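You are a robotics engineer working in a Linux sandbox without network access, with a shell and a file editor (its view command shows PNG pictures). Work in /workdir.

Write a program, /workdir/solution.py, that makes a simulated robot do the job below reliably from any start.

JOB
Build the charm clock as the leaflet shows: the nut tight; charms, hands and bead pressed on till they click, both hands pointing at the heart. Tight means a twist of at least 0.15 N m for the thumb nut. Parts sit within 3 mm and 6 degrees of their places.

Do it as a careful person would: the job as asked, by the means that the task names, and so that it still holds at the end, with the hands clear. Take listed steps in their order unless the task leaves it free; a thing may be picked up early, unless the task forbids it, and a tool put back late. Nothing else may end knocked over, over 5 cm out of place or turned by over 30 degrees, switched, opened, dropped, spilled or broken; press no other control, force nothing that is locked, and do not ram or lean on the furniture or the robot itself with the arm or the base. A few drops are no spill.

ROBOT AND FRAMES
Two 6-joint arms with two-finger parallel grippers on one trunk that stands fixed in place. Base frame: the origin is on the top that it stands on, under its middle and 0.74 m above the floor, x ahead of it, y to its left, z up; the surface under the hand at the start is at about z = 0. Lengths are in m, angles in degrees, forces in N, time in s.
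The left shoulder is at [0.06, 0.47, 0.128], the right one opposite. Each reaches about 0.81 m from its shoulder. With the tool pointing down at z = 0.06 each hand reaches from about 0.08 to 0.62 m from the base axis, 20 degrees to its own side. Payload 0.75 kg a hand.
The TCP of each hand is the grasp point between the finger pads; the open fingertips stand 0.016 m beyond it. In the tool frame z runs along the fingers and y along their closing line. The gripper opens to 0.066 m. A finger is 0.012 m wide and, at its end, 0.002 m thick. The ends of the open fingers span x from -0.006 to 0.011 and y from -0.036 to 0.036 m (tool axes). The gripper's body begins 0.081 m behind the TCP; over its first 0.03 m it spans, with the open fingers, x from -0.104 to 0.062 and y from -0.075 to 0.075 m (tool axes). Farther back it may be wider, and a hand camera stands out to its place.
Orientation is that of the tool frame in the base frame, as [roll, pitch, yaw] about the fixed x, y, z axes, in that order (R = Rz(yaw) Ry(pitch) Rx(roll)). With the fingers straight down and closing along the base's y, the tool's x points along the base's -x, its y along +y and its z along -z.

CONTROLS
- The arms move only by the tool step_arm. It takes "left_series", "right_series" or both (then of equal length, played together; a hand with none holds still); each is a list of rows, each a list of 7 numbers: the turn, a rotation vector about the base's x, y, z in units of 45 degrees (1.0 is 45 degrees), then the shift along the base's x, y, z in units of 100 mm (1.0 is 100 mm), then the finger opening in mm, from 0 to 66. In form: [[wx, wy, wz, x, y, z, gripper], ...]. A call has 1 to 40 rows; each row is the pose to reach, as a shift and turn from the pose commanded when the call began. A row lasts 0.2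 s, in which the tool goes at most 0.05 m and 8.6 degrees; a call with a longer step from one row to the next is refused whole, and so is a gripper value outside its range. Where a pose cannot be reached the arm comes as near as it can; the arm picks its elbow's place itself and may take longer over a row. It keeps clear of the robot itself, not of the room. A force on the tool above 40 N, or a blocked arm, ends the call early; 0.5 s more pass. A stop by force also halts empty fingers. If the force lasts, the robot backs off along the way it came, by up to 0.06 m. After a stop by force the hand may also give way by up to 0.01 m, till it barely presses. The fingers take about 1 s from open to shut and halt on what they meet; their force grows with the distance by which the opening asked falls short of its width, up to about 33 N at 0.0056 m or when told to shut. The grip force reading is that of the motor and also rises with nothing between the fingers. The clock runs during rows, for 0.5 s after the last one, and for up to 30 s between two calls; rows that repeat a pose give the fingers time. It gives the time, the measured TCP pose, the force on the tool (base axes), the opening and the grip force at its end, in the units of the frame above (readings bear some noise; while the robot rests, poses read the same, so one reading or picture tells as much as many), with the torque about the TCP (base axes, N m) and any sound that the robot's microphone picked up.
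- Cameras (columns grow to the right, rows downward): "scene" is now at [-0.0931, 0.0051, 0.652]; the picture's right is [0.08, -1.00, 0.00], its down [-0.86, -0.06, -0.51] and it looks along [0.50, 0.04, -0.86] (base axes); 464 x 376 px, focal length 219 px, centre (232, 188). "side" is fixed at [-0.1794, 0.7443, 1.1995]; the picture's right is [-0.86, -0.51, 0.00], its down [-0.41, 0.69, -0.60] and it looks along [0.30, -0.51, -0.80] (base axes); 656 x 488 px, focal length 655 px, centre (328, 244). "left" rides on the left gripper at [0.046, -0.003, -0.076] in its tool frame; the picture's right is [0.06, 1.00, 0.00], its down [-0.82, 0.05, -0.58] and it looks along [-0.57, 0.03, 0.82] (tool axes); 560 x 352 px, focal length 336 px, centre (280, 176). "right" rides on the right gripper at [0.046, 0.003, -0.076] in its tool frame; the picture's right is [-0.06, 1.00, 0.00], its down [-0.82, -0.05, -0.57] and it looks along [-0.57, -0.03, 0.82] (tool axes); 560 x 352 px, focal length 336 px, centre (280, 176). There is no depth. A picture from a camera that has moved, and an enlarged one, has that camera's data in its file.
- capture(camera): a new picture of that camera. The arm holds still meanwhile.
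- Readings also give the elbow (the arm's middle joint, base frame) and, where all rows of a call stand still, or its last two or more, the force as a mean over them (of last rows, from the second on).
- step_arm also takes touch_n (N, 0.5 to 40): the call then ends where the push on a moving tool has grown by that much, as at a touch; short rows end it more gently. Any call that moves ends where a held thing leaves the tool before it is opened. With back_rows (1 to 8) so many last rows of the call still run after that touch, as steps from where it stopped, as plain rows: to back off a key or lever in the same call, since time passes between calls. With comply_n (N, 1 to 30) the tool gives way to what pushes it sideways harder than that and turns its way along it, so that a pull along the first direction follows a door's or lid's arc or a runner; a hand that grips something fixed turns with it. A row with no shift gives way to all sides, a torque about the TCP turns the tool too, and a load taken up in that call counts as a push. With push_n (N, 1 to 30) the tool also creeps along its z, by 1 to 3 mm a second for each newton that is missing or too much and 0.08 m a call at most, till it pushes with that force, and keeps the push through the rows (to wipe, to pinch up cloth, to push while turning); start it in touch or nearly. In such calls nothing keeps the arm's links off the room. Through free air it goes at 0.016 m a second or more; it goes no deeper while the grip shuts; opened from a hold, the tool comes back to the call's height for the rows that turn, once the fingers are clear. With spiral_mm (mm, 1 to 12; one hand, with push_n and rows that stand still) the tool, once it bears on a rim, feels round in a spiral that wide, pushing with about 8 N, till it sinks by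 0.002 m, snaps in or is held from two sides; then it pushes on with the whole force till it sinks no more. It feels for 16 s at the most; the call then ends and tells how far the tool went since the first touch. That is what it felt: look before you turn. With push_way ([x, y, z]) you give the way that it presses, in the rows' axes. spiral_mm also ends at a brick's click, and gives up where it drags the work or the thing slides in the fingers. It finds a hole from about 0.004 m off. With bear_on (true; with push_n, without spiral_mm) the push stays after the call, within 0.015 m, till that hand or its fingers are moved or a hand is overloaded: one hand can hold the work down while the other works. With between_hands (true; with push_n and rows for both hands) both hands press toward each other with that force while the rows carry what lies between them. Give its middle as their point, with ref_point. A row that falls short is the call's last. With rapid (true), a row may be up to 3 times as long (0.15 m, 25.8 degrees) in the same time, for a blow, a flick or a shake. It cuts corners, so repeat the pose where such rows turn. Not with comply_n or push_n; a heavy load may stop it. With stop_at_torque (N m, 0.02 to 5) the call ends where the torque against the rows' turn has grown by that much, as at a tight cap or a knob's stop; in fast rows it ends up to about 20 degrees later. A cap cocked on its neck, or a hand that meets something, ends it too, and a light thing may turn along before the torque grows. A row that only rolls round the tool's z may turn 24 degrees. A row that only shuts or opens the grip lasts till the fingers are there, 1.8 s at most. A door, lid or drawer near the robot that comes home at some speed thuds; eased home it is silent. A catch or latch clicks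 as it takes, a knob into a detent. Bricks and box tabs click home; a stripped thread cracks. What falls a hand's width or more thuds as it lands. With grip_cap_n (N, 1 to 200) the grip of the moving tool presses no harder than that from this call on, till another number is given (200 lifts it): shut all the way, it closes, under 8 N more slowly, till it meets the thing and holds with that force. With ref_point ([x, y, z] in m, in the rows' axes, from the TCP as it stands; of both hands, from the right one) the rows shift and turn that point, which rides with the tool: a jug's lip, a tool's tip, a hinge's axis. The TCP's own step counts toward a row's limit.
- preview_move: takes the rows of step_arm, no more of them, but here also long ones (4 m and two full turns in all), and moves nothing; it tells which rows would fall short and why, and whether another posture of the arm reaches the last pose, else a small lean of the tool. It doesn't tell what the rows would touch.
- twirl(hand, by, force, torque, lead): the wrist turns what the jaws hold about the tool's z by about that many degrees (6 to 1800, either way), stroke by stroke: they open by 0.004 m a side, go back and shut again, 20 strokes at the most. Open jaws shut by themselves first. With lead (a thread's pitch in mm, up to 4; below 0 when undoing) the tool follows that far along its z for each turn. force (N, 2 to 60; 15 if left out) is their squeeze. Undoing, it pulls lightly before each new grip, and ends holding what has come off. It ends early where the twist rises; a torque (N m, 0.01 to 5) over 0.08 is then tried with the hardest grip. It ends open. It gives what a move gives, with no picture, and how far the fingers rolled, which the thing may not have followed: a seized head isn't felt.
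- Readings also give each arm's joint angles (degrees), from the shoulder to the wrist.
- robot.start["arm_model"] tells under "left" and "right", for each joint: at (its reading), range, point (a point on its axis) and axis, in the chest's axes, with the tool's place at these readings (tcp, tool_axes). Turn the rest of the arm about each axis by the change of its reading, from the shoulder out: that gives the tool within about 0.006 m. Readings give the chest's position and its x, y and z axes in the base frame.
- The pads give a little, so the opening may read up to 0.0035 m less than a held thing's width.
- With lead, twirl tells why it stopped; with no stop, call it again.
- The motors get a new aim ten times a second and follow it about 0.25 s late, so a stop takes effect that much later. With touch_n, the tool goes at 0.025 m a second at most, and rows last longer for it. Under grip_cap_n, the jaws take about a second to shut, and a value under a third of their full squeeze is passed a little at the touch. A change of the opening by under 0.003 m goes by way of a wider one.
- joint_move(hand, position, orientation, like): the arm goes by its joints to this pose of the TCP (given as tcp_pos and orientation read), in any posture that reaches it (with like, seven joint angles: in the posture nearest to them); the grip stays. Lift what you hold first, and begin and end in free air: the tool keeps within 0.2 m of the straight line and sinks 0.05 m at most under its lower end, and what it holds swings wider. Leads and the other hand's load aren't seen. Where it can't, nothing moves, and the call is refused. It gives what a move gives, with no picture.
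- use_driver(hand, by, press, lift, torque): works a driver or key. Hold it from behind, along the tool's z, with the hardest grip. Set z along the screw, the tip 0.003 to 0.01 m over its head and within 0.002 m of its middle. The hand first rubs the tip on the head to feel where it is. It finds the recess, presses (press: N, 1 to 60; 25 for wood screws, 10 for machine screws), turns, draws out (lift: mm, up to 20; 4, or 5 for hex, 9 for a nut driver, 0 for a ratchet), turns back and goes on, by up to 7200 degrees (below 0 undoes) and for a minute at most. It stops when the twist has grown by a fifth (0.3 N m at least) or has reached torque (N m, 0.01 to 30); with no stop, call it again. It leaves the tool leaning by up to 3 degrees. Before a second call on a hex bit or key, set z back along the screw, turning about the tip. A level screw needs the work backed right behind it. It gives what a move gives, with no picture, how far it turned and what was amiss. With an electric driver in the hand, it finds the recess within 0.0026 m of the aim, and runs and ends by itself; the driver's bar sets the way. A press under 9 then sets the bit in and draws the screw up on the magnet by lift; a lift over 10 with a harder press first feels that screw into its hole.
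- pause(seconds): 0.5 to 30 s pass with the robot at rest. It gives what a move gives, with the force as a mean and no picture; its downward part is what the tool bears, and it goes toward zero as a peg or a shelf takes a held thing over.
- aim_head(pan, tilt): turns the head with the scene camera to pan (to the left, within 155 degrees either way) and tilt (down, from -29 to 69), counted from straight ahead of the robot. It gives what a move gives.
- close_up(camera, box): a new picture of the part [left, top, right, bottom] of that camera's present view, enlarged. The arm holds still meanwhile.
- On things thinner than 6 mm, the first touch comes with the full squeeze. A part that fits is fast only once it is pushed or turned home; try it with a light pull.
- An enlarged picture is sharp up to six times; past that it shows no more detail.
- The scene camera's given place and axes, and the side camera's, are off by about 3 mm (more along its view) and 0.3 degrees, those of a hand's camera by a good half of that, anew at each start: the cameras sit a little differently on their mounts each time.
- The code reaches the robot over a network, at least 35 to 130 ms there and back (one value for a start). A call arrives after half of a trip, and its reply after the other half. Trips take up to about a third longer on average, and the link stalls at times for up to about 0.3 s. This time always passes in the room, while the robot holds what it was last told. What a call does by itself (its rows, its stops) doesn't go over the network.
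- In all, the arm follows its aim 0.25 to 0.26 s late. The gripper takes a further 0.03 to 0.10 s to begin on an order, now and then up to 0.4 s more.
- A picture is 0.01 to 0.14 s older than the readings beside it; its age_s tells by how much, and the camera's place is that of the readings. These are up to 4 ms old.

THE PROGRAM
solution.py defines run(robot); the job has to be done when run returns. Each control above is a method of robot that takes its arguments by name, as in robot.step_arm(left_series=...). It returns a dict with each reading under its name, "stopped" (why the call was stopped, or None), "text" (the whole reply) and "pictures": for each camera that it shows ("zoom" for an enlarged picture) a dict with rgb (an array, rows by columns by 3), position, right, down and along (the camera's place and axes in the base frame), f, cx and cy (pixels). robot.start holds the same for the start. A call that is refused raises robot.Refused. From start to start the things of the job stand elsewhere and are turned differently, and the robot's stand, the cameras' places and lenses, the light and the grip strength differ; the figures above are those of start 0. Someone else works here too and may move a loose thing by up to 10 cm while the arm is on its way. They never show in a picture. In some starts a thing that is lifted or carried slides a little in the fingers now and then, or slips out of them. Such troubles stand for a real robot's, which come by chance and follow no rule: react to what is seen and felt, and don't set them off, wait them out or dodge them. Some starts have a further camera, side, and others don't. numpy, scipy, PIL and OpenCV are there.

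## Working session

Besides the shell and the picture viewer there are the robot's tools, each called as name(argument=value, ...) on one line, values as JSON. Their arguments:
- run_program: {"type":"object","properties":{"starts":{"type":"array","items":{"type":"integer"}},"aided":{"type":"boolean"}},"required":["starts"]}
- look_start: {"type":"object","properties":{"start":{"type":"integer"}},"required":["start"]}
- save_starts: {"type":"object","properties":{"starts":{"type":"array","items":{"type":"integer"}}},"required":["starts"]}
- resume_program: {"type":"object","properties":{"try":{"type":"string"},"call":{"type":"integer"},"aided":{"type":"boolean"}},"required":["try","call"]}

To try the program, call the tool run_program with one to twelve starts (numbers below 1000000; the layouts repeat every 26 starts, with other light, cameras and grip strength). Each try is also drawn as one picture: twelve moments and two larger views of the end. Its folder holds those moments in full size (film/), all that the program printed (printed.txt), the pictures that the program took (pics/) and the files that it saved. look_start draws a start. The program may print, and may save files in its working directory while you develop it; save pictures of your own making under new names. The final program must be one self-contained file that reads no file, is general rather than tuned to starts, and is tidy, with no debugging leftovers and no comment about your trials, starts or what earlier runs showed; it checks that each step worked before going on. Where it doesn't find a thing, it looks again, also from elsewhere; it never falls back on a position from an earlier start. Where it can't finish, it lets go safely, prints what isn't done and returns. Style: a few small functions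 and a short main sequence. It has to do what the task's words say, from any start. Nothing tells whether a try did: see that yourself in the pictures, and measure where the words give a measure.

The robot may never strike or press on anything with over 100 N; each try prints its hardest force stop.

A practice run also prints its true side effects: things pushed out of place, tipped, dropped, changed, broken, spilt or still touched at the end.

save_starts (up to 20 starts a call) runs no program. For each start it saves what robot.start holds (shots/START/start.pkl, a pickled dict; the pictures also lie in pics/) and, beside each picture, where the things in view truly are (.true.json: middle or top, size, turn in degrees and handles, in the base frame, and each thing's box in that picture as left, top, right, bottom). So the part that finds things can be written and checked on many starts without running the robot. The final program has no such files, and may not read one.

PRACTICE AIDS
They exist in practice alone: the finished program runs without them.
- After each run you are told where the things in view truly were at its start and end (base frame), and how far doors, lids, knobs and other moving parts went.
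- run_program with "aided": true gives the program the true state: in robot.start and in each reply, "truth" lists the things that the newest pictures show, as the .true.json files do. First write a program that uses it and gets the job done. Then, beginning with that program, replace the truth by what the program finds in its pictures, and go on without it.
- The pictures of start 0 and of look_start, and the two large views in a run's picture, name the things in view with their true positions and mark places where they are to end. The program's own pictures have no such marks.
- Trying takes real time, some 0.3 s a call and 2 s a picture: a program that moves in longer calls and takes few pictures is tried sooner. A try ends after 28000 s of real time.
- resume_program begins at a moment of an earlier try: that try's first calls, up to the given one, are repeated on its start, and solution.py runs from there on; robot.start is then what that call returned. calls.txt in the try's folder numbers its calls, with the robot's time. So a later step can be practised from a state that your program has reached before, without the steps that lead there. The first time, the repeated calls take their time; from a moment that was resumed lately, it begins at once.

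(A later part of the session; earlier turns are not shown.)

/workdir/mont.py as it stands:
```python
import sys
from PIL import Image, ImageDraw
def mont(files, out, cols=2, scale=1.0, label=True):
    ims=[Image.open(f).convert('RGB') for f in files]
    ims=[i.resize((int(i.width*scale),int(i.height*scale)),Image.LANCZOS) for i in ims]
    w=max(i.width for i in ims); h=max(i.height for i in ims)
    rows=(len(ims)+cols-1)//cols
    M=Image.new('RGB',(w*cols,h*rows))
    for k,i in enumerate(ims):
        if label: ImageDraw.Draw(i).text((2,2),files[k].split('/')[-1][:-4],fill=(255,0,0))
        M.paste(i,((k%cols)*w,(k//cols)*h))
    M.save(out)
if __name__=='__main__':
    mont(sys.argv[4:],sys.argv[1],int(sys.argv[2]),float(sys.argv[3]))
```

View /workdir/m.png

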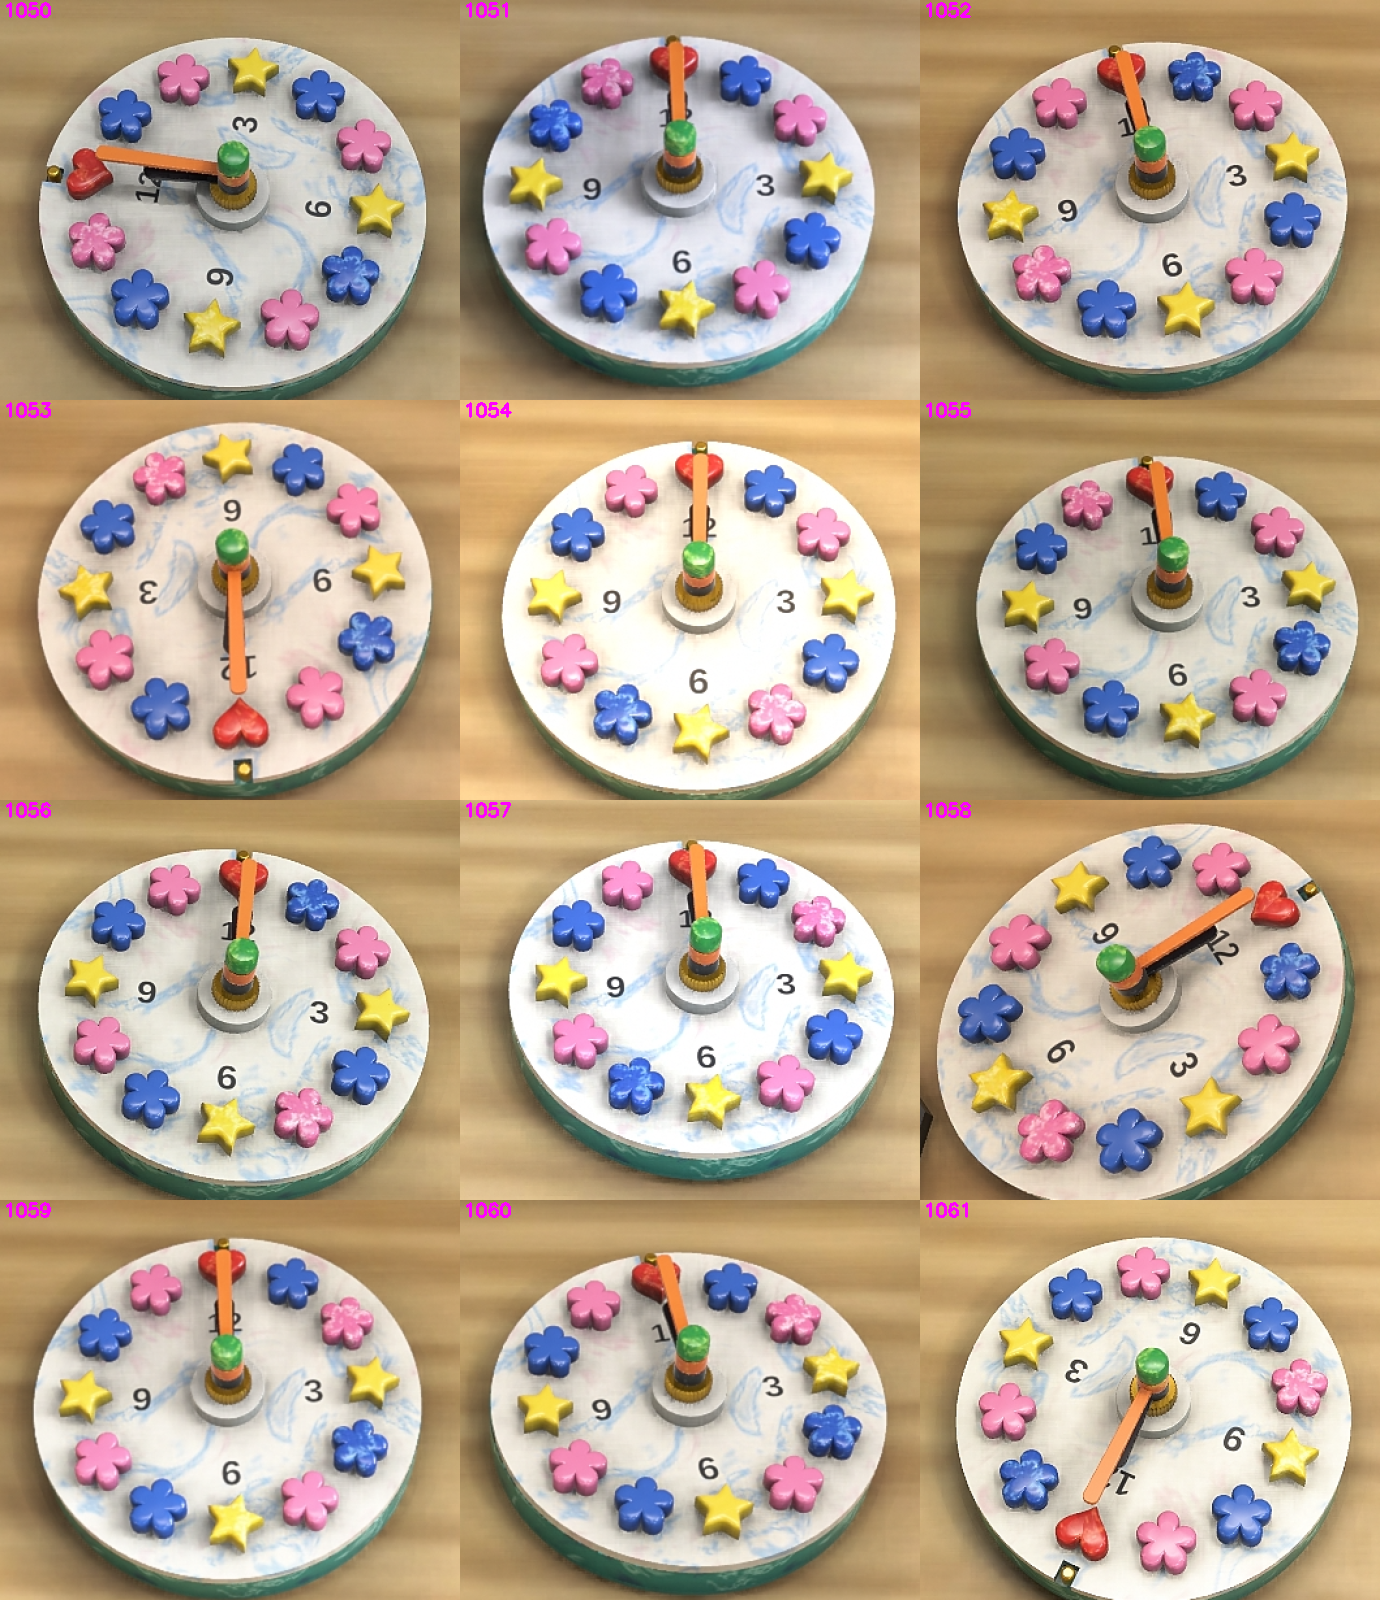

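View /workdir/runs/066_start1058/film.png

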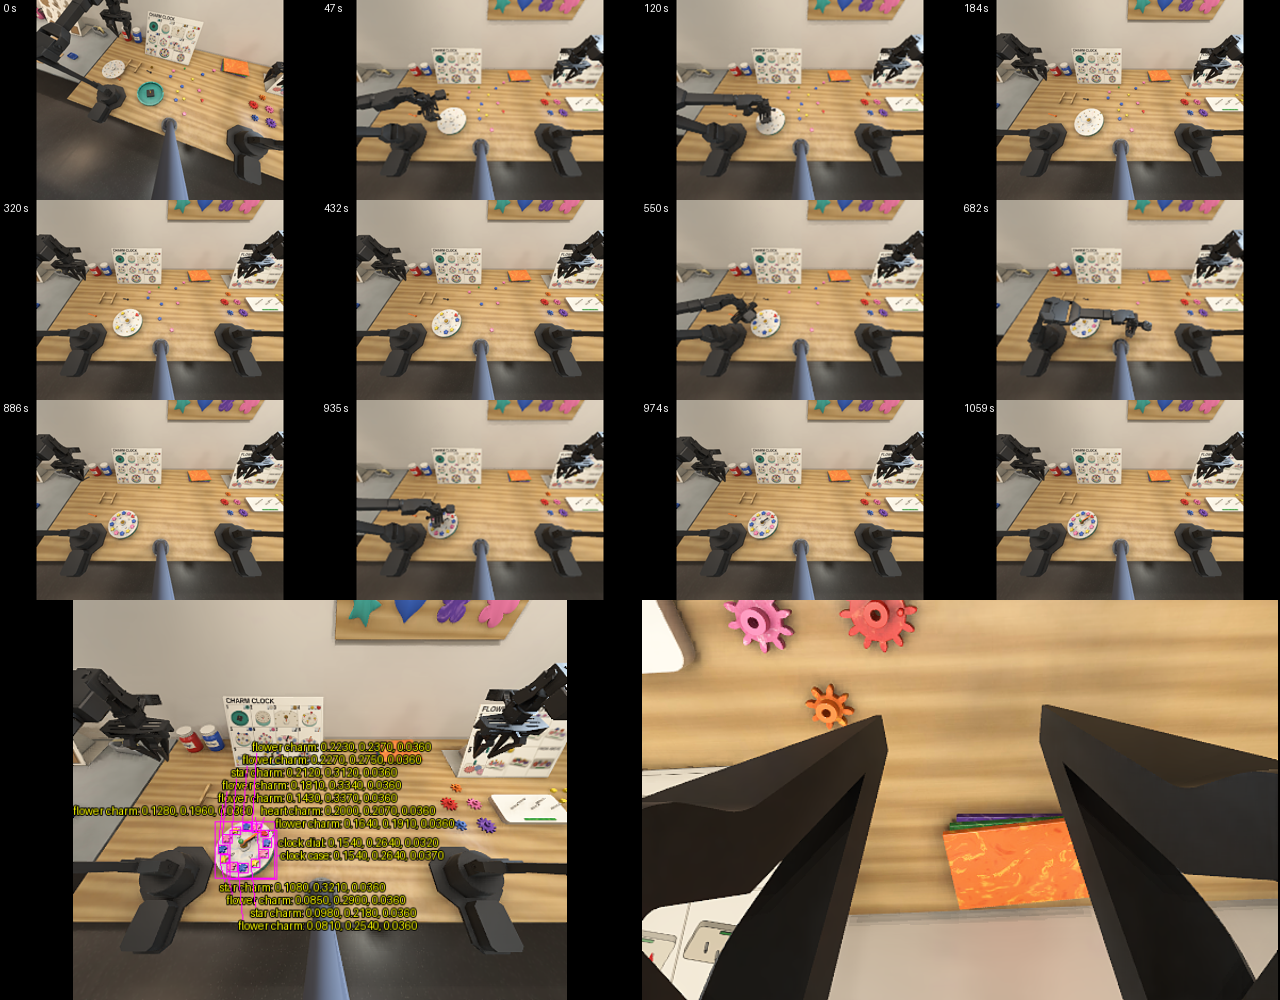

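```bash
cd /workdir; python3 - <<'E'
import itertools
for s in (1058,1059):
    L=[l.split() for l in open(f'runs/066_start{s}/calls.txt')]
    out=[]
    for k,g in itertools.groupby(L,key=lambda l:l[3] if len(l)>3 else ''):
        g=list(g)
        if k=='preview_move' and len(g)>2 or k=='close_up' and len(g)>4: out.append(f"{g[0][0]}@{g[0][1]}s {k}x{len(g)}")
    print(s,'; '.join(out))
E
ls runs/066_start1058/pics | tail -120 | tr '\n' ' '; cat runs/066_start1058/printed.txt
```

```text
1058 54@39.5s close_upx8; 171@184.6s close_upx8; 179@188.6s preview_movex4; 320@328.5s preview_movex4; 347@353.3s preview_movex4; 384@379.1s close_upx8; 528@521.9s close_upx8; 661@648.2s close_upx8; 721@700.5s preview_movex3; 859@854.4s preview_movex4; 898@887.9s close_upx7; 953@937.7s preview_movex3; 958@944.7s preview_movex4; 964@950.6s preview_movex3; 969@956.4s preview_movex4; 975@962.3s preview_movex3; 987@974.1s close_upx7; 999@993.4s preview_movex26
1059 52@42.8s close_upx9; 195@201.9s close_upx9; 210@215.9s preview_movex3; 379@375.5s close_upx8; 482@462.1s close_upx8; 544@549.8s preview_movex3; 576@573.9s preview_movex3; 603@598.6s preview_movex234; 844@625.9s close_upx8; 860@648.0s preview_movex113; 1121@822.4s close_upx6
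764_left.json 764_left.png 772_right.json 772_right.png 775_right.json 775_right.png 778_right.json 778_right.png 794_left.json 794_left.png 797_left.json 797_left.png 801_left.json 801_left.png 804_left.json 804_left.png 807_left.json 807_left.png 815_left.json 815_left.png 816_left.json 816_left.png 822_right.json 822_right.png 825_right.json 825_right.png 828_right.json 828_right.png 844_left.json 844_left.png 846_left.json 846_left.png 849_left.json 849_left.png 853_left.json 853_left.png 857_left.json 857_left.png 865_left.json 865_left.png 866_left.json 866_left.png 871_left.json 871_left.png 873_left.json 873_left.png 876_left.json 876_left.png 880_left.json 880_left.png 883_left.json 883_left.png 898_scene.json 898_scene.png 899_zoom.json 899_zoom.png 900_zoom.json 900_zoom.png 902_left.json 902_left.png 905_left.json 905_left.png 912_left.json 912_left.png 915_left.json 915_left.png 919_left.json 919_left.png 925_left.json 925_left.png 926_left.json 926_left.png 929_left.json 929_left.png 932_left.json 932_left.png 936_left.json 936_left.png 938_left.json 938_left.png 941_scene.json 941_scene.png 942_zoom.json 942_zoom.png 943_scene.json 943_scene.png 944_zoom.json 944_zoom.png 945_scene.json 945_scene.png 946_zoom.json 946_zoom.png 947_zoom.json 947_zoom.png 948_zoom.json 948_zoom.png 949_zoom.json 949_zoom.png 950_zoom.json 950_zoom.png 951_zoom.json 951_zoom.png 952_zoom.json 952_zoom.png 965_zoom.json 965_zoom.png 967_left.json 967_left.png 969_left.json 969_left.png 973_left.json 973_left.png 975_left.json 975_left.png 978_left.json 978_left.png 982_left.json 982_left.png 986_left.json 986_left.png star at 9: the star at 9 popped off again
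star at 9: the star at 9 popped off again
blue flower at 4: the blue flower at 4 popped off again
blue flower at 4: the blue flower at 4 popped off again
blue flower at 10: the blue flower at 10 popped off again
hour hand: the hour hand popped off again
hour hand: the hour hand was 10 degrees askew
minute hand: no good grip on the minute hand was found
The clock is built.
```

```bash
cd /workdir/runs/066_start1058/pics; python3 /workdir/mont.py /workdir/m3.png 3 0.8 926_left.png 929_left.png 932_left.png 936_left.png 938_left.png 965_zoom.png 967_left.png 969_left.png 973_left.png; sed -n 950,1030p ../calls.txt | tr '\n' ';'; ls /workdir/runs/066_start1059/pics | sed -n '/^5[6-9]/p;/^6/p;/^7/p' | grep png | tr '\n' ' '
```

```text
950 937.1 s step_arm;951 937.2 s capture;952 937.5 s capture;953 937.7 s preview_move;954 937.8 s preview_move;955 937.9 s preview_move;956 944.3 s step_arm;957 944.4 s capture;958 944.7 s preview_move;959 944.8 s preview_move;960 944.9 s preview_move;961 945.0 s preview_move;962 950.2 s step_arm;963 950.3 s capture;964 950.6 s preview_move;965 950.7 s preview_move;966 950.8 s preview_move;967 956.0 s step_arm;968 956.1 s capture;969 956.4 s preview_move;970 956.5 s preview_move;971 956.6 s preview_move;972 956.7 s preview_move;973 961.9 s step_arm;974 962.0 s capture;975 962.3 s preview_move;976 962.4 s preview_move;977 962.5 s preview_move;978 967.7 s step_arm;979 967.8 s capture;980 971.7 s step_arm;981 971.8 s capture;982 971.9 s close_up;983 972.9 s close_up;984 973.0 s capture;985 973.1 s close_up;986 974.1 s capture;987 974.1 s close_up;988 974.2 s close_up;989 974.4 s close_up;990 974.4 s close_up;991 974.8 s close_up;992 974.9 s close_up;993 977.4 s close_up;994 982.5 s step_arm;995 982.5 s capture;996 988.4 s step_arm;997 992.4 s step_arm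;998 992.5 s capture;999 993.4 s preview_move;1000 993.5 s preview_move;1001 993.6 s preview_move;1002 993.7 s preview_move;1003 993.8 s preview_move;1004 993.9 s preview_move;1005 994.0 s preview_move;1006 994.1 s preview_move;1007 994.2 s preview_move;1008 994.3 s preview_move;1009 994.4 s preview_move;1010 994.5 s preview_move;1011 994.6 s preview_move;1012 994.7 s preview_move;1013 994.8 s preview_move;1014 994.9 s preview_move;1015 995.0 s preview_move;1016 995.0 s preview_move;1017 995.1 s preview_move;1018 995.2 s preview_move;1019 995.3 s preview_move;1020 995.4 s preview_move;1021 995.5 s preview_move;1022 995.6 s preview_move;1023 995.7 s preview_move;1024 995.8 s preview_move;1025 1001.8 s step_arm;1026 1003.8 s step_arm;1027 1003.9 s capture;1028 1005.0 s step_arm;1029 1005.8 s step_arm;1030 1005.9 s capture;563_right.png 565_right.png 568_right.png 572_right.png 575_right.png 585_right.png 586_right.png 591_right.png 594_right.png 597_right.png 601_right.png 604_right.png 608_right.png 617_right.png 618_right.png 624_right.png 627_right.png 630_right.png 633_right.png 636_right.png 645_right.png 646_right.png 
```

View /workdir/m3.png

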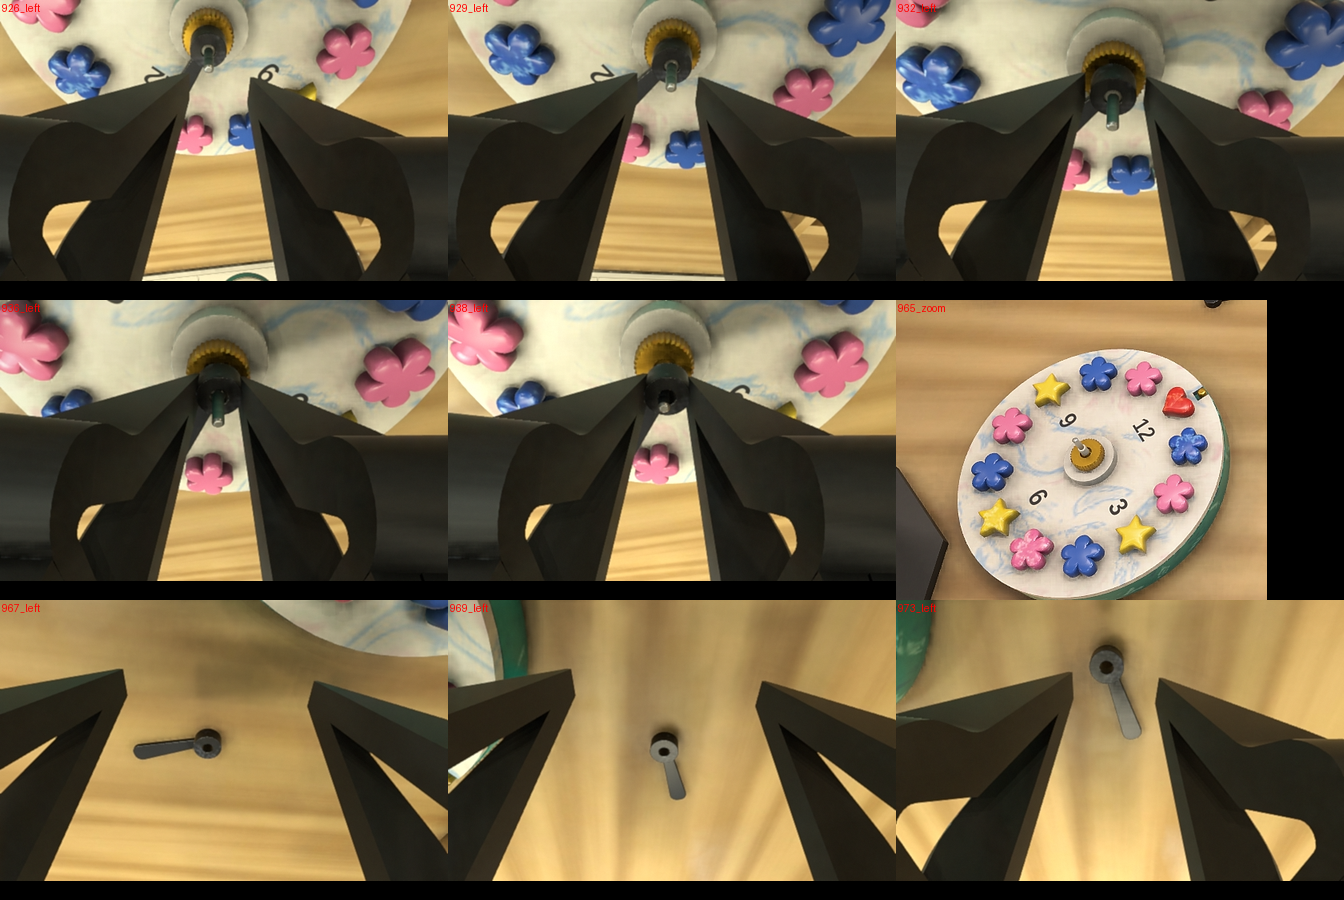

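```bash
cd /workdir/runs/066_start1058/pics; ls | grep -E '^1[0-9]{3}_.*png' | tr '\n' ' '
```

```text
1000_left.png 1001_left.png 1006_left.png 1012_left.png 1017_left.png 1023_left.png 1028_left.png 1030_scene.png 1031_zoom.png 1032_zoom.png 1033_scene.png 1034_zoom.png 1035_scene.png 1036_zoom.png 1037_zoom.png 1038_zoom.png 1039_zoom.png 1040_zoom.png 1041_zoom.png 1042_zoom.png 1044_left.png 1047_left.png 1076_left.png 1079_left.png 1082_left.png 1085_left.png 1088_left.png 1101_left.png 1102_left.png 1106_left.png 1108_left.png 1111_left.png 1115_left.png 1118_left.png 1119_zoom.png 1123_left.png 1124_zoom.png 1134_scene.png 1135_zoom.png 
```

```bash
cd /workdir/runs/066_start1058/pics; python3 /workdir/mont.py /workdir/m3.png 3 0.8 1006_left.png 1012_left.png 1017_left.png 1023_left.png 1028_left.png 1076_left.png; cd ../../066_start1059/pics; ls | grep -E '^(8[0-9]{2}|9[0-9]{2}|10[0-9]{2})_.*png' | sort -n | tr '\n' ' '
```

```text
883_scene.png 884_zoom.png 885_zoom.png 886_scene.png 887_zoom.png 888_scene.png 889_zoom.png 890_zoom.png 891_zoom.png 892_zoom.png 893_zoom.png 894_zoom.png 895_zoom.png 896_zoom.png 899_right.png 900_zoom.png 903_right.png 904_zoom.png 1020_right.png 1022_right.png 1025_right.png 1029_right.png 1044_left.png 1047_left.png 1051_left.png 1055_left.png 1059_left.png 1067_left.png 1068_left.png 1072_left.png 1075_left.png 1078_left.png 1082_left.png 1085_left.png 
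```

View /workdir/m3.png

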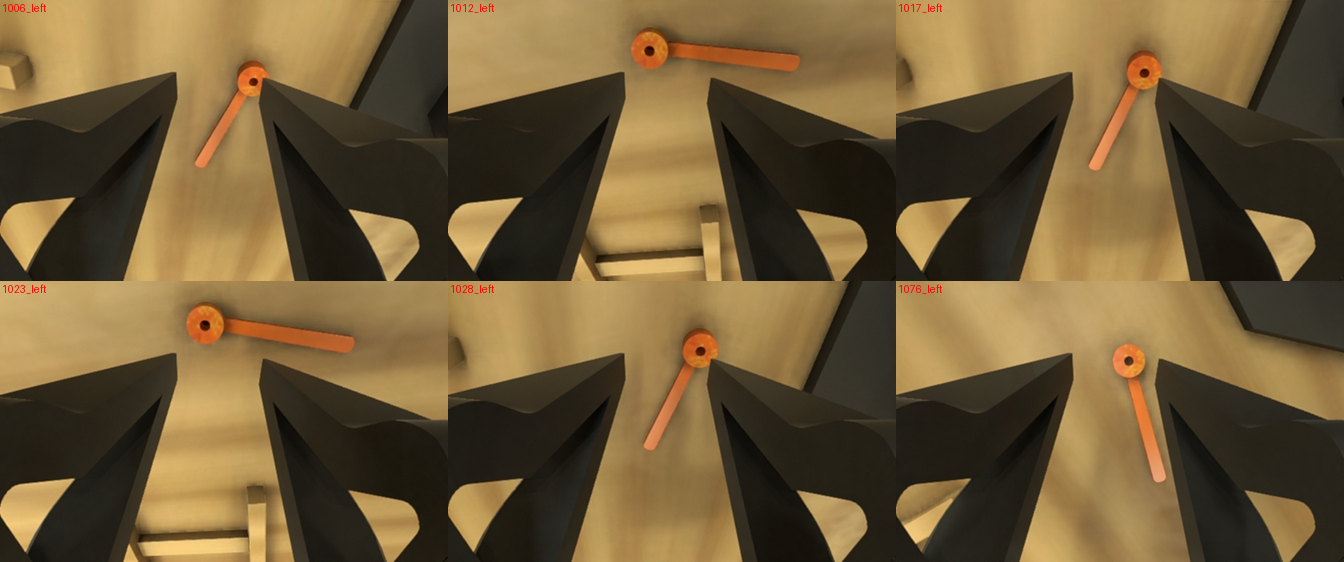

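```bash
cd /workdir; cat src/c_vision.py; cat runs/066_start1058/pics/1006_left.json
```

```text
# ---------------------------------------------------------------- fitting models to pictures

# How much a pixel looks like each colour, from its shares of red, green and blue
# and its brightness. Each rises by about 1 from the surroundings to the thing.
LIKENESS = {
    "blue": lambda r, g, b, v: (b - np.maximum(r, g)) / 0.14,
    "pink": lambda r, g, b, v: np.minimum(r - g, 2.5 * (b - g)) / 0.14,
    "red": lambda r, g, b, v: (r - np.maximum(g, b)) / 0.22,
    "yellow": lambda r, g, b, v: np.minimum(2 * g - r - b, r - b) / 0.16,
    "brass": lambda r, g, b, v: (np.minimum(r, g) - b) / 0.13,
    "orange": lambda r, g, b, v: (r - g) / 0.12,
    "green": lambda r, g, b, v: (g - np.maximum(r, b)) / 0.16,
    "teal": lambda r, g, b, v: (np.minimum(g, b) - r) / 0.14,
    "black": lambda r, g, b, v: -np.log(r * v + 0.05) / 0.6 - np.maximum(r - b, 0) / 0.3,
    "white": lambda r, g, b, v: np.log(np.minimum(np.minimum(r, g), b) * v + 0.05) / 0.3,
}


def likeness(rgb, colour):
    total = rgb.sum(-1) + 0.08
    return LIKENESS[colour](*np.moveaxis(rgb + 0.08 / 3, -1, 0) / total, total)


class View:
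    """A picture and the pose of the camera that took it."""

    def __init__(self, picture, correction=np.eye(4), blockers=()):
        axes = np.stack([picture[k] for k in ("right", "down", "along")], 1)
        self.pose = correction @ pose(Rotation.from_matrix(axes).as_matrix(), picture["position"])
        self.rgb = cv2.GaussianBlur(picture["rgb"].astype(np.float32) / 255, (0, 0), 0.7)
        self.f, self.centre = picture["f"], np.array([picture["cx"], picture["cy"]]) - 0.5
        self.size = np.array(self.rgb.shape[1::-1])
        self.blockers = list(blockers)
        self.maps, self.mask = {}, None

    def local(self, points):
        return (np.asarray(points) - self.pose[:3, 3]) @ self.pose[:3, :3]

    def project(self, points):
        p = self.local(points)
        return self.centre + self.f * p[..., :2] / np.maximum(p[..., 2:], 0.005)

    def on_level(self, pixels, z):
        rays = (pixels - self.centre) / self.f @ self.pose[:3, :2].T + self.pose[:3, 2]
        return self.pose[:3, 3] + rays * (z - self.pose[2, 3]) / np.minimum(rays[..., 2:], -0.05)

    def shows(self, pixels, margin=0):
        return np.all((pixels >= margin) & (pixels <= self.size - 1 - margin), -1)

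    def scale(self, point):
        """Pixels per metre at that point."""
        return self.f / max(self.local(point)[2], 0.03)

    def hidden(self):
        """255 where something stands in the way."""
        if self.mask is None:
            self.mask = np.zeros(self.size[::-1], np.uint8)
            for solid, T in self.blockers:
                paint(self.mask, self, solid, T, 255, grow=3)
        return self.mask

    def likeness(self, colour):
        if colour not in self.maps:
            self.maps[colour] = likeness(self.rgb, colour).astype(np.float32)
        return self.maps[colour]

    def mend_glare(self):
        """Gives the washed-out pixels the colour of brass. Tells whether there were any."""
        glare = self.rgb[..., :2].min(-1) > 0.92
        self.rgb[glare], self.maps = (0.9, 0.7, 0.2), {}
        return glare.any()


def sample(image, pixels):
    pixels = pixels.astype(np.float32)
    return cv2.remap(image, pixels[..., 0], pixels[..., 1], cv2.INTER_LINEAR, borderMode=cv2.BORDER_REPLICATE)


def paint(canvas, view, solid, T, value, grow=0):
    """Draws the solid's image."""
    rings = np.round(np.clip(view.project(carry(T, solid.rings)), -9000, 9000) * 16).astype(np.int32)
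    if solid.convex:
        shapes = [cv2.convexHull(rings.reshape(-1, 2))]
    else:
        ahead = np.roll(rings, -1, 1)
        sides = np.stack([rings[:-1], ahead[:-1], ahead[1:], rings[1:]], 2)[:1 if T[2, 2] > 0.9 else None]
        shapes = [*rings, *sides.reshape(-1, 4, 2)]
    for shape in shapes:
        cv2.fillPoly(canvas, [shape], value, cv2.LINE_8, 4)
        if grow:
            cv2.polylines(canvas, [shape], True, value, 2 * grow, cv2.LINE_8, 4)


def outline(view, solids, T):
    """The visible outline: points of the model, their outward normals in the picture, and colours."""
    eye = carry(inv(T), view.pose[:3, 3])
    solids = sorted(solids, key=lambda s: (round(s.rings[0, 0, 2], 4), -norm(s.middle - eye)))
    labels = np.zeros(view.size[::-1], np.uint8)
    for k, solid in enumerate(solids, 1):
        paint(labels, view, solid, T, k)
    labels |= view.hidden()
    colours = np.array([""] + [s.colour for s in solids] + [""] * (255 - len(solids)))
    found = [(np.zeros((0, 3)), np.zeros((0, 2)), colours[:0])]
    for k, solid in enumerate(solids, 1):
        if not solid.colour:
            continue
        points, along, outward = solid.rim(eye)
        pixels, ahead, out = (view.project(carry(T, points + 1e-4 * d)) for d in (0, along, outward))
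        normals = (ahead - pixels)[:, ::-1] * [1, -1]
        normals *= np.sign(np.sum(normals * (out - pixels), 1))[:, None] / (norm(normals, axis=1)[:, None] + 1e-12)
        keep = view.shows(pixels, 5) & (view.local(carry(T, points))[:, 2] > 0.02)
        points, pixels, normals = points[keep], pixels[keep], normals[keep]
        inner, outer = (labels[tuple(np.round(pixels + d * normals).astype(int).T[::-1])] for d in (-1.5, 2.5))
        keep = (colours[inner] == solid.colour) & (outer < k) & (colours[outer] != solid.colour)
        found.append((points[keep], normals[keep], colours[np.full(keep.sum(), k)]))
    return [np.concatenate(column) for column in zip(*found)]


def edge_offsets(view, pixels, normals, colours, reach):
    """How far along each normal the colour's edge lies (pixels), and how clear it is (0 to 1)."""
    step = max(0.5, reach / 16)
    ticks = np.arange(-reach, reach + step / 2, step)
    line = pixels[:, None] + normals[:, None] * ticks[:, None]
    out = normals[:, None]
    fall = np.zeros(line.shape[:2])
    for colour in set(colours):
        mine, span = colours == colour, max(2.5, 1.5 * step)
        image = view.likeness(colour)
        fall[mine] = sample(image, (line - span * out)[mine]) - sample(image, (line + span * out)[mine])
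    clear = np.clip(fall * 1.6, 0, 1) * view.shows(line, 2)
    sharp = norm(sample(view.rgb, line - 1.2 * step * out) - sample(view.rgb, line + 1.2 * step * out), axis=-1)
    score = clear * (sharp + 0.01) * np.exp(-0.5 * (ticks / reach) ** 2)
    best, rows = np.clip(score.argmax(1), 1, len(ticks) - 2), np.arange(len(pixels))
    before, peak, after = (score[rows, best + i] for i in (-1, 0, 1))
    fine = np.clip(0.5 * (after - before) / np.maximum(2 * peak - before - after, 1e-9), -1, 1)
    return ticks[best] + fine * step, clear[rows, best] * (peak >= np.maximum(before, after))


def slide(view, solids, T, reach):
    """Slides the model across the picture to where its outline matches best. Gives the pose and a score."""
    points, normals, colours = outline(view, solids, T)
    if len(points) < 10:
        return T, 0.0
    keep = slice(None, None, 1 + len(points) // 250)
    points, normals, colours = carry(T, points[keep]), normals[keep], colours[keep]
    scale = view.scale(points.mean(0))
    step = max(1.0, reach * scale / 10)
    ticks = np.arange(-int(reach * scale / step), int(reach * scale / step) + 1) * step
    shifts = np.stack(np.meshgrid(ticks, ticks), -1).reshape(-1, 1, 2)
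    score = np.zeros(len(shifts))
    for colour in set(colours):
        mine = colours == colour
        pixels, out = view.project(points[mine]) + shifts, normals[mine] * max(2.0, step)
        fall = sample(view.likeness(colour), pixels - out) - sample(view.likeness(colour), pixels + out)
        score += np.clip(fall, -0.3, 1).sum(1) / len(points)
    best = np.argmax(score * (1 - 0.1 * (norm(shifts[:, 0], axis=1) / (reach * scale)) ** 2))
    return nudged(T, view.pose[:3, :2] @ shifts[best, 0] / scale), score[best]


def best_of(found):
    """Of pairs of a pose and its score, the best."""
    return max(found, key=lambda pair: pair[1])


def best_few(found, count):
    return [T for T, _ in sorted(found, key=lambda pair: -pair[1])[:count]]


def edge_misses(view, solids, T, reach):
    """A row for each point of the outline, in pixels: its move with each of the pose's six numbers,
    the offset of its edge, how clear that is, the offset that still counts as a hit, and its noise."""
    points, normals, colours = outline(view, solids, T)
    if len(points) < 5:
        return np.zeros((0, 10))
    points = carry(T, points)
    pixels, scale = view.project(points), view.scale(points.mean(0))
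    span = max(reach * scale, 0.7 * MM * scale, 3.0)
    offsets, clear = edge_offsets(view, pixels, normals, colours, span)
    steps = [1e-5] * 3 + [0.01] * 3
    moves = [carry(nudged(T, x[:3], x[3:]) @ inv(T), points) for x in np.diag(steps)]
    slopes = np.sum((view.project(np.array(moves)) - pixels) * normals, -1).T / steps
    noise = np.hypot(0.5, 0.15 * MM * scale) * np.sqrt(max(1, len(points) / 80))
    return np.c_[slopes, offsets, clear, np.full((len(points), 2), [max(span / 4, 0.8), noise])]


def fit(view, solids, T, reach, slack, prior=None):
    """Moves the model until its outline lies on the edges in the picture.

    slack tells how far it may well be from prior: x, y, z and three turns.
    Gives the pose and the share of the outline that found its edge.
    """
    prior = T if prior is None else prior
    stiffness = np.diag(1 / np.square(slack))
    for stage in (1, 0.6, 0.35, 0.2, 0.1, 0.1):
        rows = edge_misses(view, solids, T, reach * stage)
        if not len(rows):
            return T, 0.0
        slopes, (offsets, clear, spread, noise) = rows[:, :6], rows[:, 6:].T
        x = np.zeros(6)
        for softness in (3, 2, 1, 1, 1):
            weights = clear / (1 + ((offsets - slopes @ x) / (spread * softness)) ** 2) ** 2 / noise ** 2
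            x = np.linalg.solve(slopes.T * weights @ slopes + stiffness,
                                slopes.T * weights @ offsets + stiffness @ np.r_[gap(prior, T)])
        T = nudged(T, x[:3], x[3:])
    return T, np.mean((clear > 0.3) & (np.abs(offsets - slopes @ x) < 1.8 * spread))


{"position": [0.2476, 0.4351, 0.1362], "right": [-0.9937, -0.103, 0.0426], "down": [-0.0536, 0.7758, 0.6287], "along": [-0.0978, 0.6225, -0.7765], "f": 335.7, "cx": 280.0, "cy": 176.0, "age_s": 0.037}
```

```bash
cd /workdir; cat src/a_geometry.py src/b_models.py; head -30 dev/measure.py
```

```text
"""Builds the charm clock: dial, thumb nut, twelve charms, two hands and the bead.

The head camera finds the parts roughly. The hand cameras then fit 3D models to
the outlines of the part and of the clock, and the arm corrects until they agree.
Lengths are in m and angles in degrees; poses are 4 x 4 matrices in the base frame.
"""
import collections
import contextlib
import functools
from dataclasses import dataclass, replace

import cv2
import numpy as np
from scipy.spatial import KDTree
from scipy.spatial.transform import Rotation

MM = 0.001
UP = np.array([0.0, 0.0, 1.0])


class Trouble(Exception):
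    """A step did not work."""


FAILURES = (Trouble, ValueError, cv2.error)  # A picture that makes no sense may also upset the arithmetic.


# ---------------------------------------------------------------- poses

def pose(rotation=np.eye(3), position=(0, 0, 0)):
    T = np.eye(4)
    T[:3, :3], T[:3, 3] = rotation, position
    return T


def turn(degrees):
    return Rotation.from_rotvec(degrees, degrees=True).as_matrix()


def turn_of(R):
    return Rotation.from_matrix(R).as_rotvec(degrees=True)


def level(x, y, z=0.0, yaw=0.0):
    return pose(turn([0, 0, yaw]), (x, y, z))


def nudged(T, shift=(0, 0, 0), degrees=(0, 0, 0)):
    """T shifted, and turned about its own origin, in the base axes."""
    return pose(turn(degrees) @ T[:3, :3], T[:3, 3] + shift)


def gap(goal, T):
    """The shift and turn that take T to goal."""
    return goal[:3, 3] - T[:3, 3], turn_of(goal[:3, :3] @ T[:3, :3].T)


def moved_like(T, seen):
    """T, slid and turned in the level plane to where it was seen."""
    shift, turned = gap(seen, T)
    return nudged(T, shift * [1, 1, 0], turned * UP)


def carry(T, points):
    return np.asarray(points) @ T[:3, :3].T + T[:3, 3]


def wrap(angle, period=360.0):
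    return (angle + period / 2) % period - period / 2


def bearing(vector):
    return np.degrees(np.arctan2(vector[1], vector[0]))


def polar(radius, angle):
    return np.stack([radius * np.cos(np.radians(angle)), radius * np.sin(np.radians(angle))], -1)


def yaw_of(T):
    return bearing(T[:2, 0])


def tilt_of(T):
    return np.degrees(np.arccos(np.clip(T[2, 2], -1, 1)))


def righting(T):
    """The smallest turn that sets T's z axis upright."""
    axis = np.cross(T[:3, 2], [0, 0, 1])
    return axis / max(norm(axis), 1e-9) * tilt_of(T)


inv, norm = np.linalg.inv, np.linalg.norm


# ---------------------------------------------------------------- shapes of the parts

class Solid:
    """A body spanned by rings of points, anticlockwise and from the bottom up."""

    def __init__(self, colour, rings, convex=True, spacing=1.0):
        self.colour, self.rings, self.convex = colour, rings, convex
        self.middle = rings.mean((0, 1))
        ahead = np.roll(rings, -1, 1)
        sides = np.cross(ahead[:-1] - rings[1:], ahead[1:] - rings[:-1])
        lid = np.cross(rings[:1], ahead[:1]).sum(1, keepdims=True) + 0 * rings[:1]
        faces = np.concatenate([-lid, sides, lid])
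        faces /= norm(faces, axis=-1, keepdims=True)
        # The edges run round each ring and from ring to ring; each lies between two faces.
        start, end, one, other = (np.concatenate(pair).reshape(-1, 3) for pair in (
            (rings, rings[:-1]), (ahead, rings[1:]),
            (faces[:-1], faces[1:-1]), (faces[1:], np.roll(faces[1:-1], 1, 1))))
        counts = np.maximum(1, np.round(norm(end - start, axis=1) / (spacing * MM))).astype(int)
        edge = np.repeat(np.arange(len(counts)), counts)
        share = np.concatenate([(np.arange(n) + 0.5) / n for n in counts])[:, None]
        self.points = start[edge] + (end - start)[edge] * share
        self.along = ((end - start) / norm(end - start, axis=1, keepdims=True))[edge]
        self.faces = one[edge], other[edge]

    def rim(self, eye):
        """The points where the surface turns away from the eye, with their tangents and normals."""
        one, other = self.faces
        sight = eye - self.points
        keep = np.sum(one * sight, 1) * np.sum(other * sight, 1) < 0
        return self.points[keep], self.along[keep], (one + other)[keep]

    def at(self, T):
        return Solid(self.colour, carry(T, self.rings), self.convex)


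def prism(colour, shape, levels, convex=True, spacing=1.0):
    """A flat shape (mm) drawn upward through levels of (height in mm, scale)."""
    return Solid(colour, np.array([np.c_[shape * s, np.full(len(shape), z)] for z, s in levels]) * MM, convex, spacing)


def disc(radius, sides=32):
    return polar(radius, np.arange(sides) * 360 / sides)


def box(x0, x1, y0, y1):
    return np.array([[x0, y0], [x1, y0], [x1, y1], [x0, y1]], float)


def mirrored(half):
    """The shape whose upper half, from the +x axis round to the -x axis, is given."""
    half = np.array(half, float)
    return np.vstack([half, half[-2:0:-1] * [1, -1]])


def five_fold(angles, radii):
    """The shape with these radii from a tip (0 degrees) to the next valley (36); one tip points to three o'clock."""
    angles, radii = np.r_[angles, 72 - np.array(angles[-2:0:-1])], np.r_[radii, radii[-2:0:-1]]
    return np.vstack([polar(radii, angles + 72 * k - 90) for k in range(5)])


def clock_hand(colour, length, root, tip):
    blade = np.vstack([[5, -root], [length - tip, 0] + polar(tip, np.arange(-90, 91, 30)), [5, root]])
    return [prism(colour, blade, [(0, 1), (2.3, 1)]), prism(colour, disc(8), [(0.3, 1), (9, 1)])]


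def fingers(width):
    """The two finger wedges in the tool frame."""
    half = width / 2 / MM
    return [Solid("black", MM * np.array([
        np.c_[box(back, front, *sorted([side * (half + inner), side * (half + outer)])), np.full(4, z)]
        for back, front, inner, outer, z in ((-22.4, 20.4, 5.6, 27.1, -44), (-1.7, 8.3, 0, 1.7, 15.6))]))
        for side in (1, -1)]


PADS = level(3 * MM, 0, 12.6 * MM)


def knuckles(width):
    """The roots of the fingers, which fill the lower corners of a hand camera's view."""
    shapes = [box(-25, 25, *sorted([side * (width / 2 / MM + 14), side * 90])) for side in (1, -1)]
    return [prism("", shape, [(-50, 1), (-42, 1)], spacing=50) for shape in shapes]


def hour_place(hour, z):
    return level(*polar(74 * MM, -30 * hour), z)


# Each model has its origin at the bottom of its hole or axis, and its x toward twelve o'clock.
DOMED = [(0, 1), (8.8, 1), (10.1, 0.95), (12, 0.6)]
FLOWER = five_fold([0, 10, 20, 30, 36], [14.7, 14.35, 13.13, 10.88, 8.1])
STAR = five_fold([0, 12, 24, 36], [14.8, 11.1, 8.7, 8.0])
HEART = mirrored([[6.8, 0], [9.4, 2.1], [10.8, 4.4], [11.2, 6.6], [10.7, 9], [9.3, 11.1], [7.2, 12.5], [4.7, 13.1],
                  [2.1, 12.5], [-0.7, 10.8], [-5, 6.1], [-9.2, 1.6], [-11.3, 0]])
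PIN = prism("brass", disc(2.93, 12), [(-0.1, 1), (5, 1), (5.8, 0.73)], spacing=0.7)
PEGS = [PIN.at(hour_place(hour, 6 * MM)) for hour in range(12)]
SHELL = prism("teal", disc(99.85, 96), [(0.4, 1), (23.6, 1)], spacing=3)
SPINDLE = [prism("", disc(r, 12), [(low, 1), (high, 1)]) for r, low, high in ((4, 24, 49), (3, 49, 58), (2, 58, 74))]
MOVEMENT = prism("black", polar(37.9, [43, 47, 133, 137, 223, 227, 313, 317]), [(6.4, 1), (21.6, 1)], spacing=2)
NOTCH_PIN = prism("brass", disc(3.4, 12) + [95.1, 0], [(24, 1), (32, 1)], spacing=0.4)
LEAN = np.tan(np.radians(30))
LEAFLET = Solid("", np.array([np.c_[box(z * LEAN, z * LEAN + 0.004, -0.215, 0.215), np.full(4, z)]
                              for z in (0, 0.27)]), spacing=50)
MODELS = {
    "case": [SHELL, MOVEMENT, NOTCH_PIN, *SPINDLE],
    "dial": [prism("white", disc(100, 96), [(0, 1), (6, 1)], spacing=3), prism("", disc(18), [(6, 1), (16, 1)]), *PEGS],
    "nut": [prism("brass", disc(11.6), [(0, 1), (8, 1), (9, 0.94)])],
    "heart": [prism("red", HEART, DOMED, convex=False, spacing=0.8)],
    "star": [prism("yellow", STAR, DOMED, convex=False, spacing=0.8)],
    "blue flower": [prism("blue", FLOWER, DOMED, convex=False, spacing=0.8)],
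    "pink flower": [prism("pink", FLOWER, DOMED, convex=False, spacing=0.8)],
    "hour hand": clock_hand("black", 46, 2.7, 5.5),
    "minute hand": clock_hand("orange", 70, 3.0, 3.9),
    "bead": [prism("green", disc(8), [(0, 1), (9.4, 1), (12, 0.8)], spacing=0.7)],
}


import sys,glob,re,json,cv2,numpy as np
sys.path.insert(0,'/workdir/dev')
from clock import *
def load(f):
    d=json.load(open(f[:-4]+'.json')); d['rgb']=cv2.imread(f)[...,::-1].copy()
    return View({k:(np.array(v) if isinstance(v,list) else v) for k,v in d.items()})
ims=[]
for d in sorted(glob.glob(f'/workdir/runs/{sys.argv[1]}_*')):
    f=max(glob.glob(d+'/pics/*zoom.png'),key=lambda f:int(re.match(r'\d+',f.split('/')[-1]).group()))
    v=load(f)
    fitted=[s.at(inv(STEPS[0].place)@st.place) for st in STEPS[2:14] for s in MODELS[st.kind]]
    c=v.on_level((v.size-1)/2,0.032)
    T,share=find_dial(v,level(c[0],c[1],0.024),fitted)
    C=level(*T[:3,3],yaw_of(T))@inv(STEPS[0].place)
    seat=C@STEPS[-1].place
    S=slide(v,MODELS['bead'],seat,0.006)[0]; S,sh=fit(v,MODELS['bead'],S,0.002,[0.0003,0.0003,0.01,0.1,0.1,0.01],seat)
    A=np.arange(-20,20.1,0.25); R=np.arange(38,58,1.0)
    P=np.array([[[*polar(r,a),60.5] for a in A] for r in R])*MM
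    rgb=sample(v.rgb,v.project(carry(C,P))); hsv=cv2.cvtColor(rgb,cv2.COLOR_RGB2HSV)
    m=(hsv[...,0]>14)&(hsv[...,0]<36)&(hsv[...,1]>0.5)&(hsv[...,2]>0.6)
    yaw=(m*A).sum()/m.sum()
    print(f'{d[-9:]} dial {share:.2f} | minute yaw {yaw:5.1f} (cover {m.mean():.2f}) | bead dz {gap(S,seat)[0][2]*1000:4.1f} mm ({sh:.2f})')
    im=cv2.resize(cv2.imread(f),None,fx=2,fy=2,interpolation=cv2.INTER_CUBIC)
    for a in (-6,0,6):
        p=(v.project(carry(C,np.array([[*polar(r,a),60.5] for r in (55,75)])*MM))*2+0.5).round().astype(int)
        cv2.line(im,tuple(p[0]),tuple(p[1]),(0,160,0) if a else (255,0,0),1,cv2.LINE_AA)
    q=(v.project(carry(C,np.array([38,0,60])*MM))*2).astype(int)
    im=cv2.getRectSubPix(im,(420,420),(float(q[0]),float(q[1]))); im=cv2.resize(im,(330,330),interpolation=cv2.INTER_AREA)
    cv2.putText(im,d.split('start')[-1],(3,16),0,0.6,(255,0,255),2); ims.append(im)
ims+=[0*ims[0]]*(-len(ims)%4)
```

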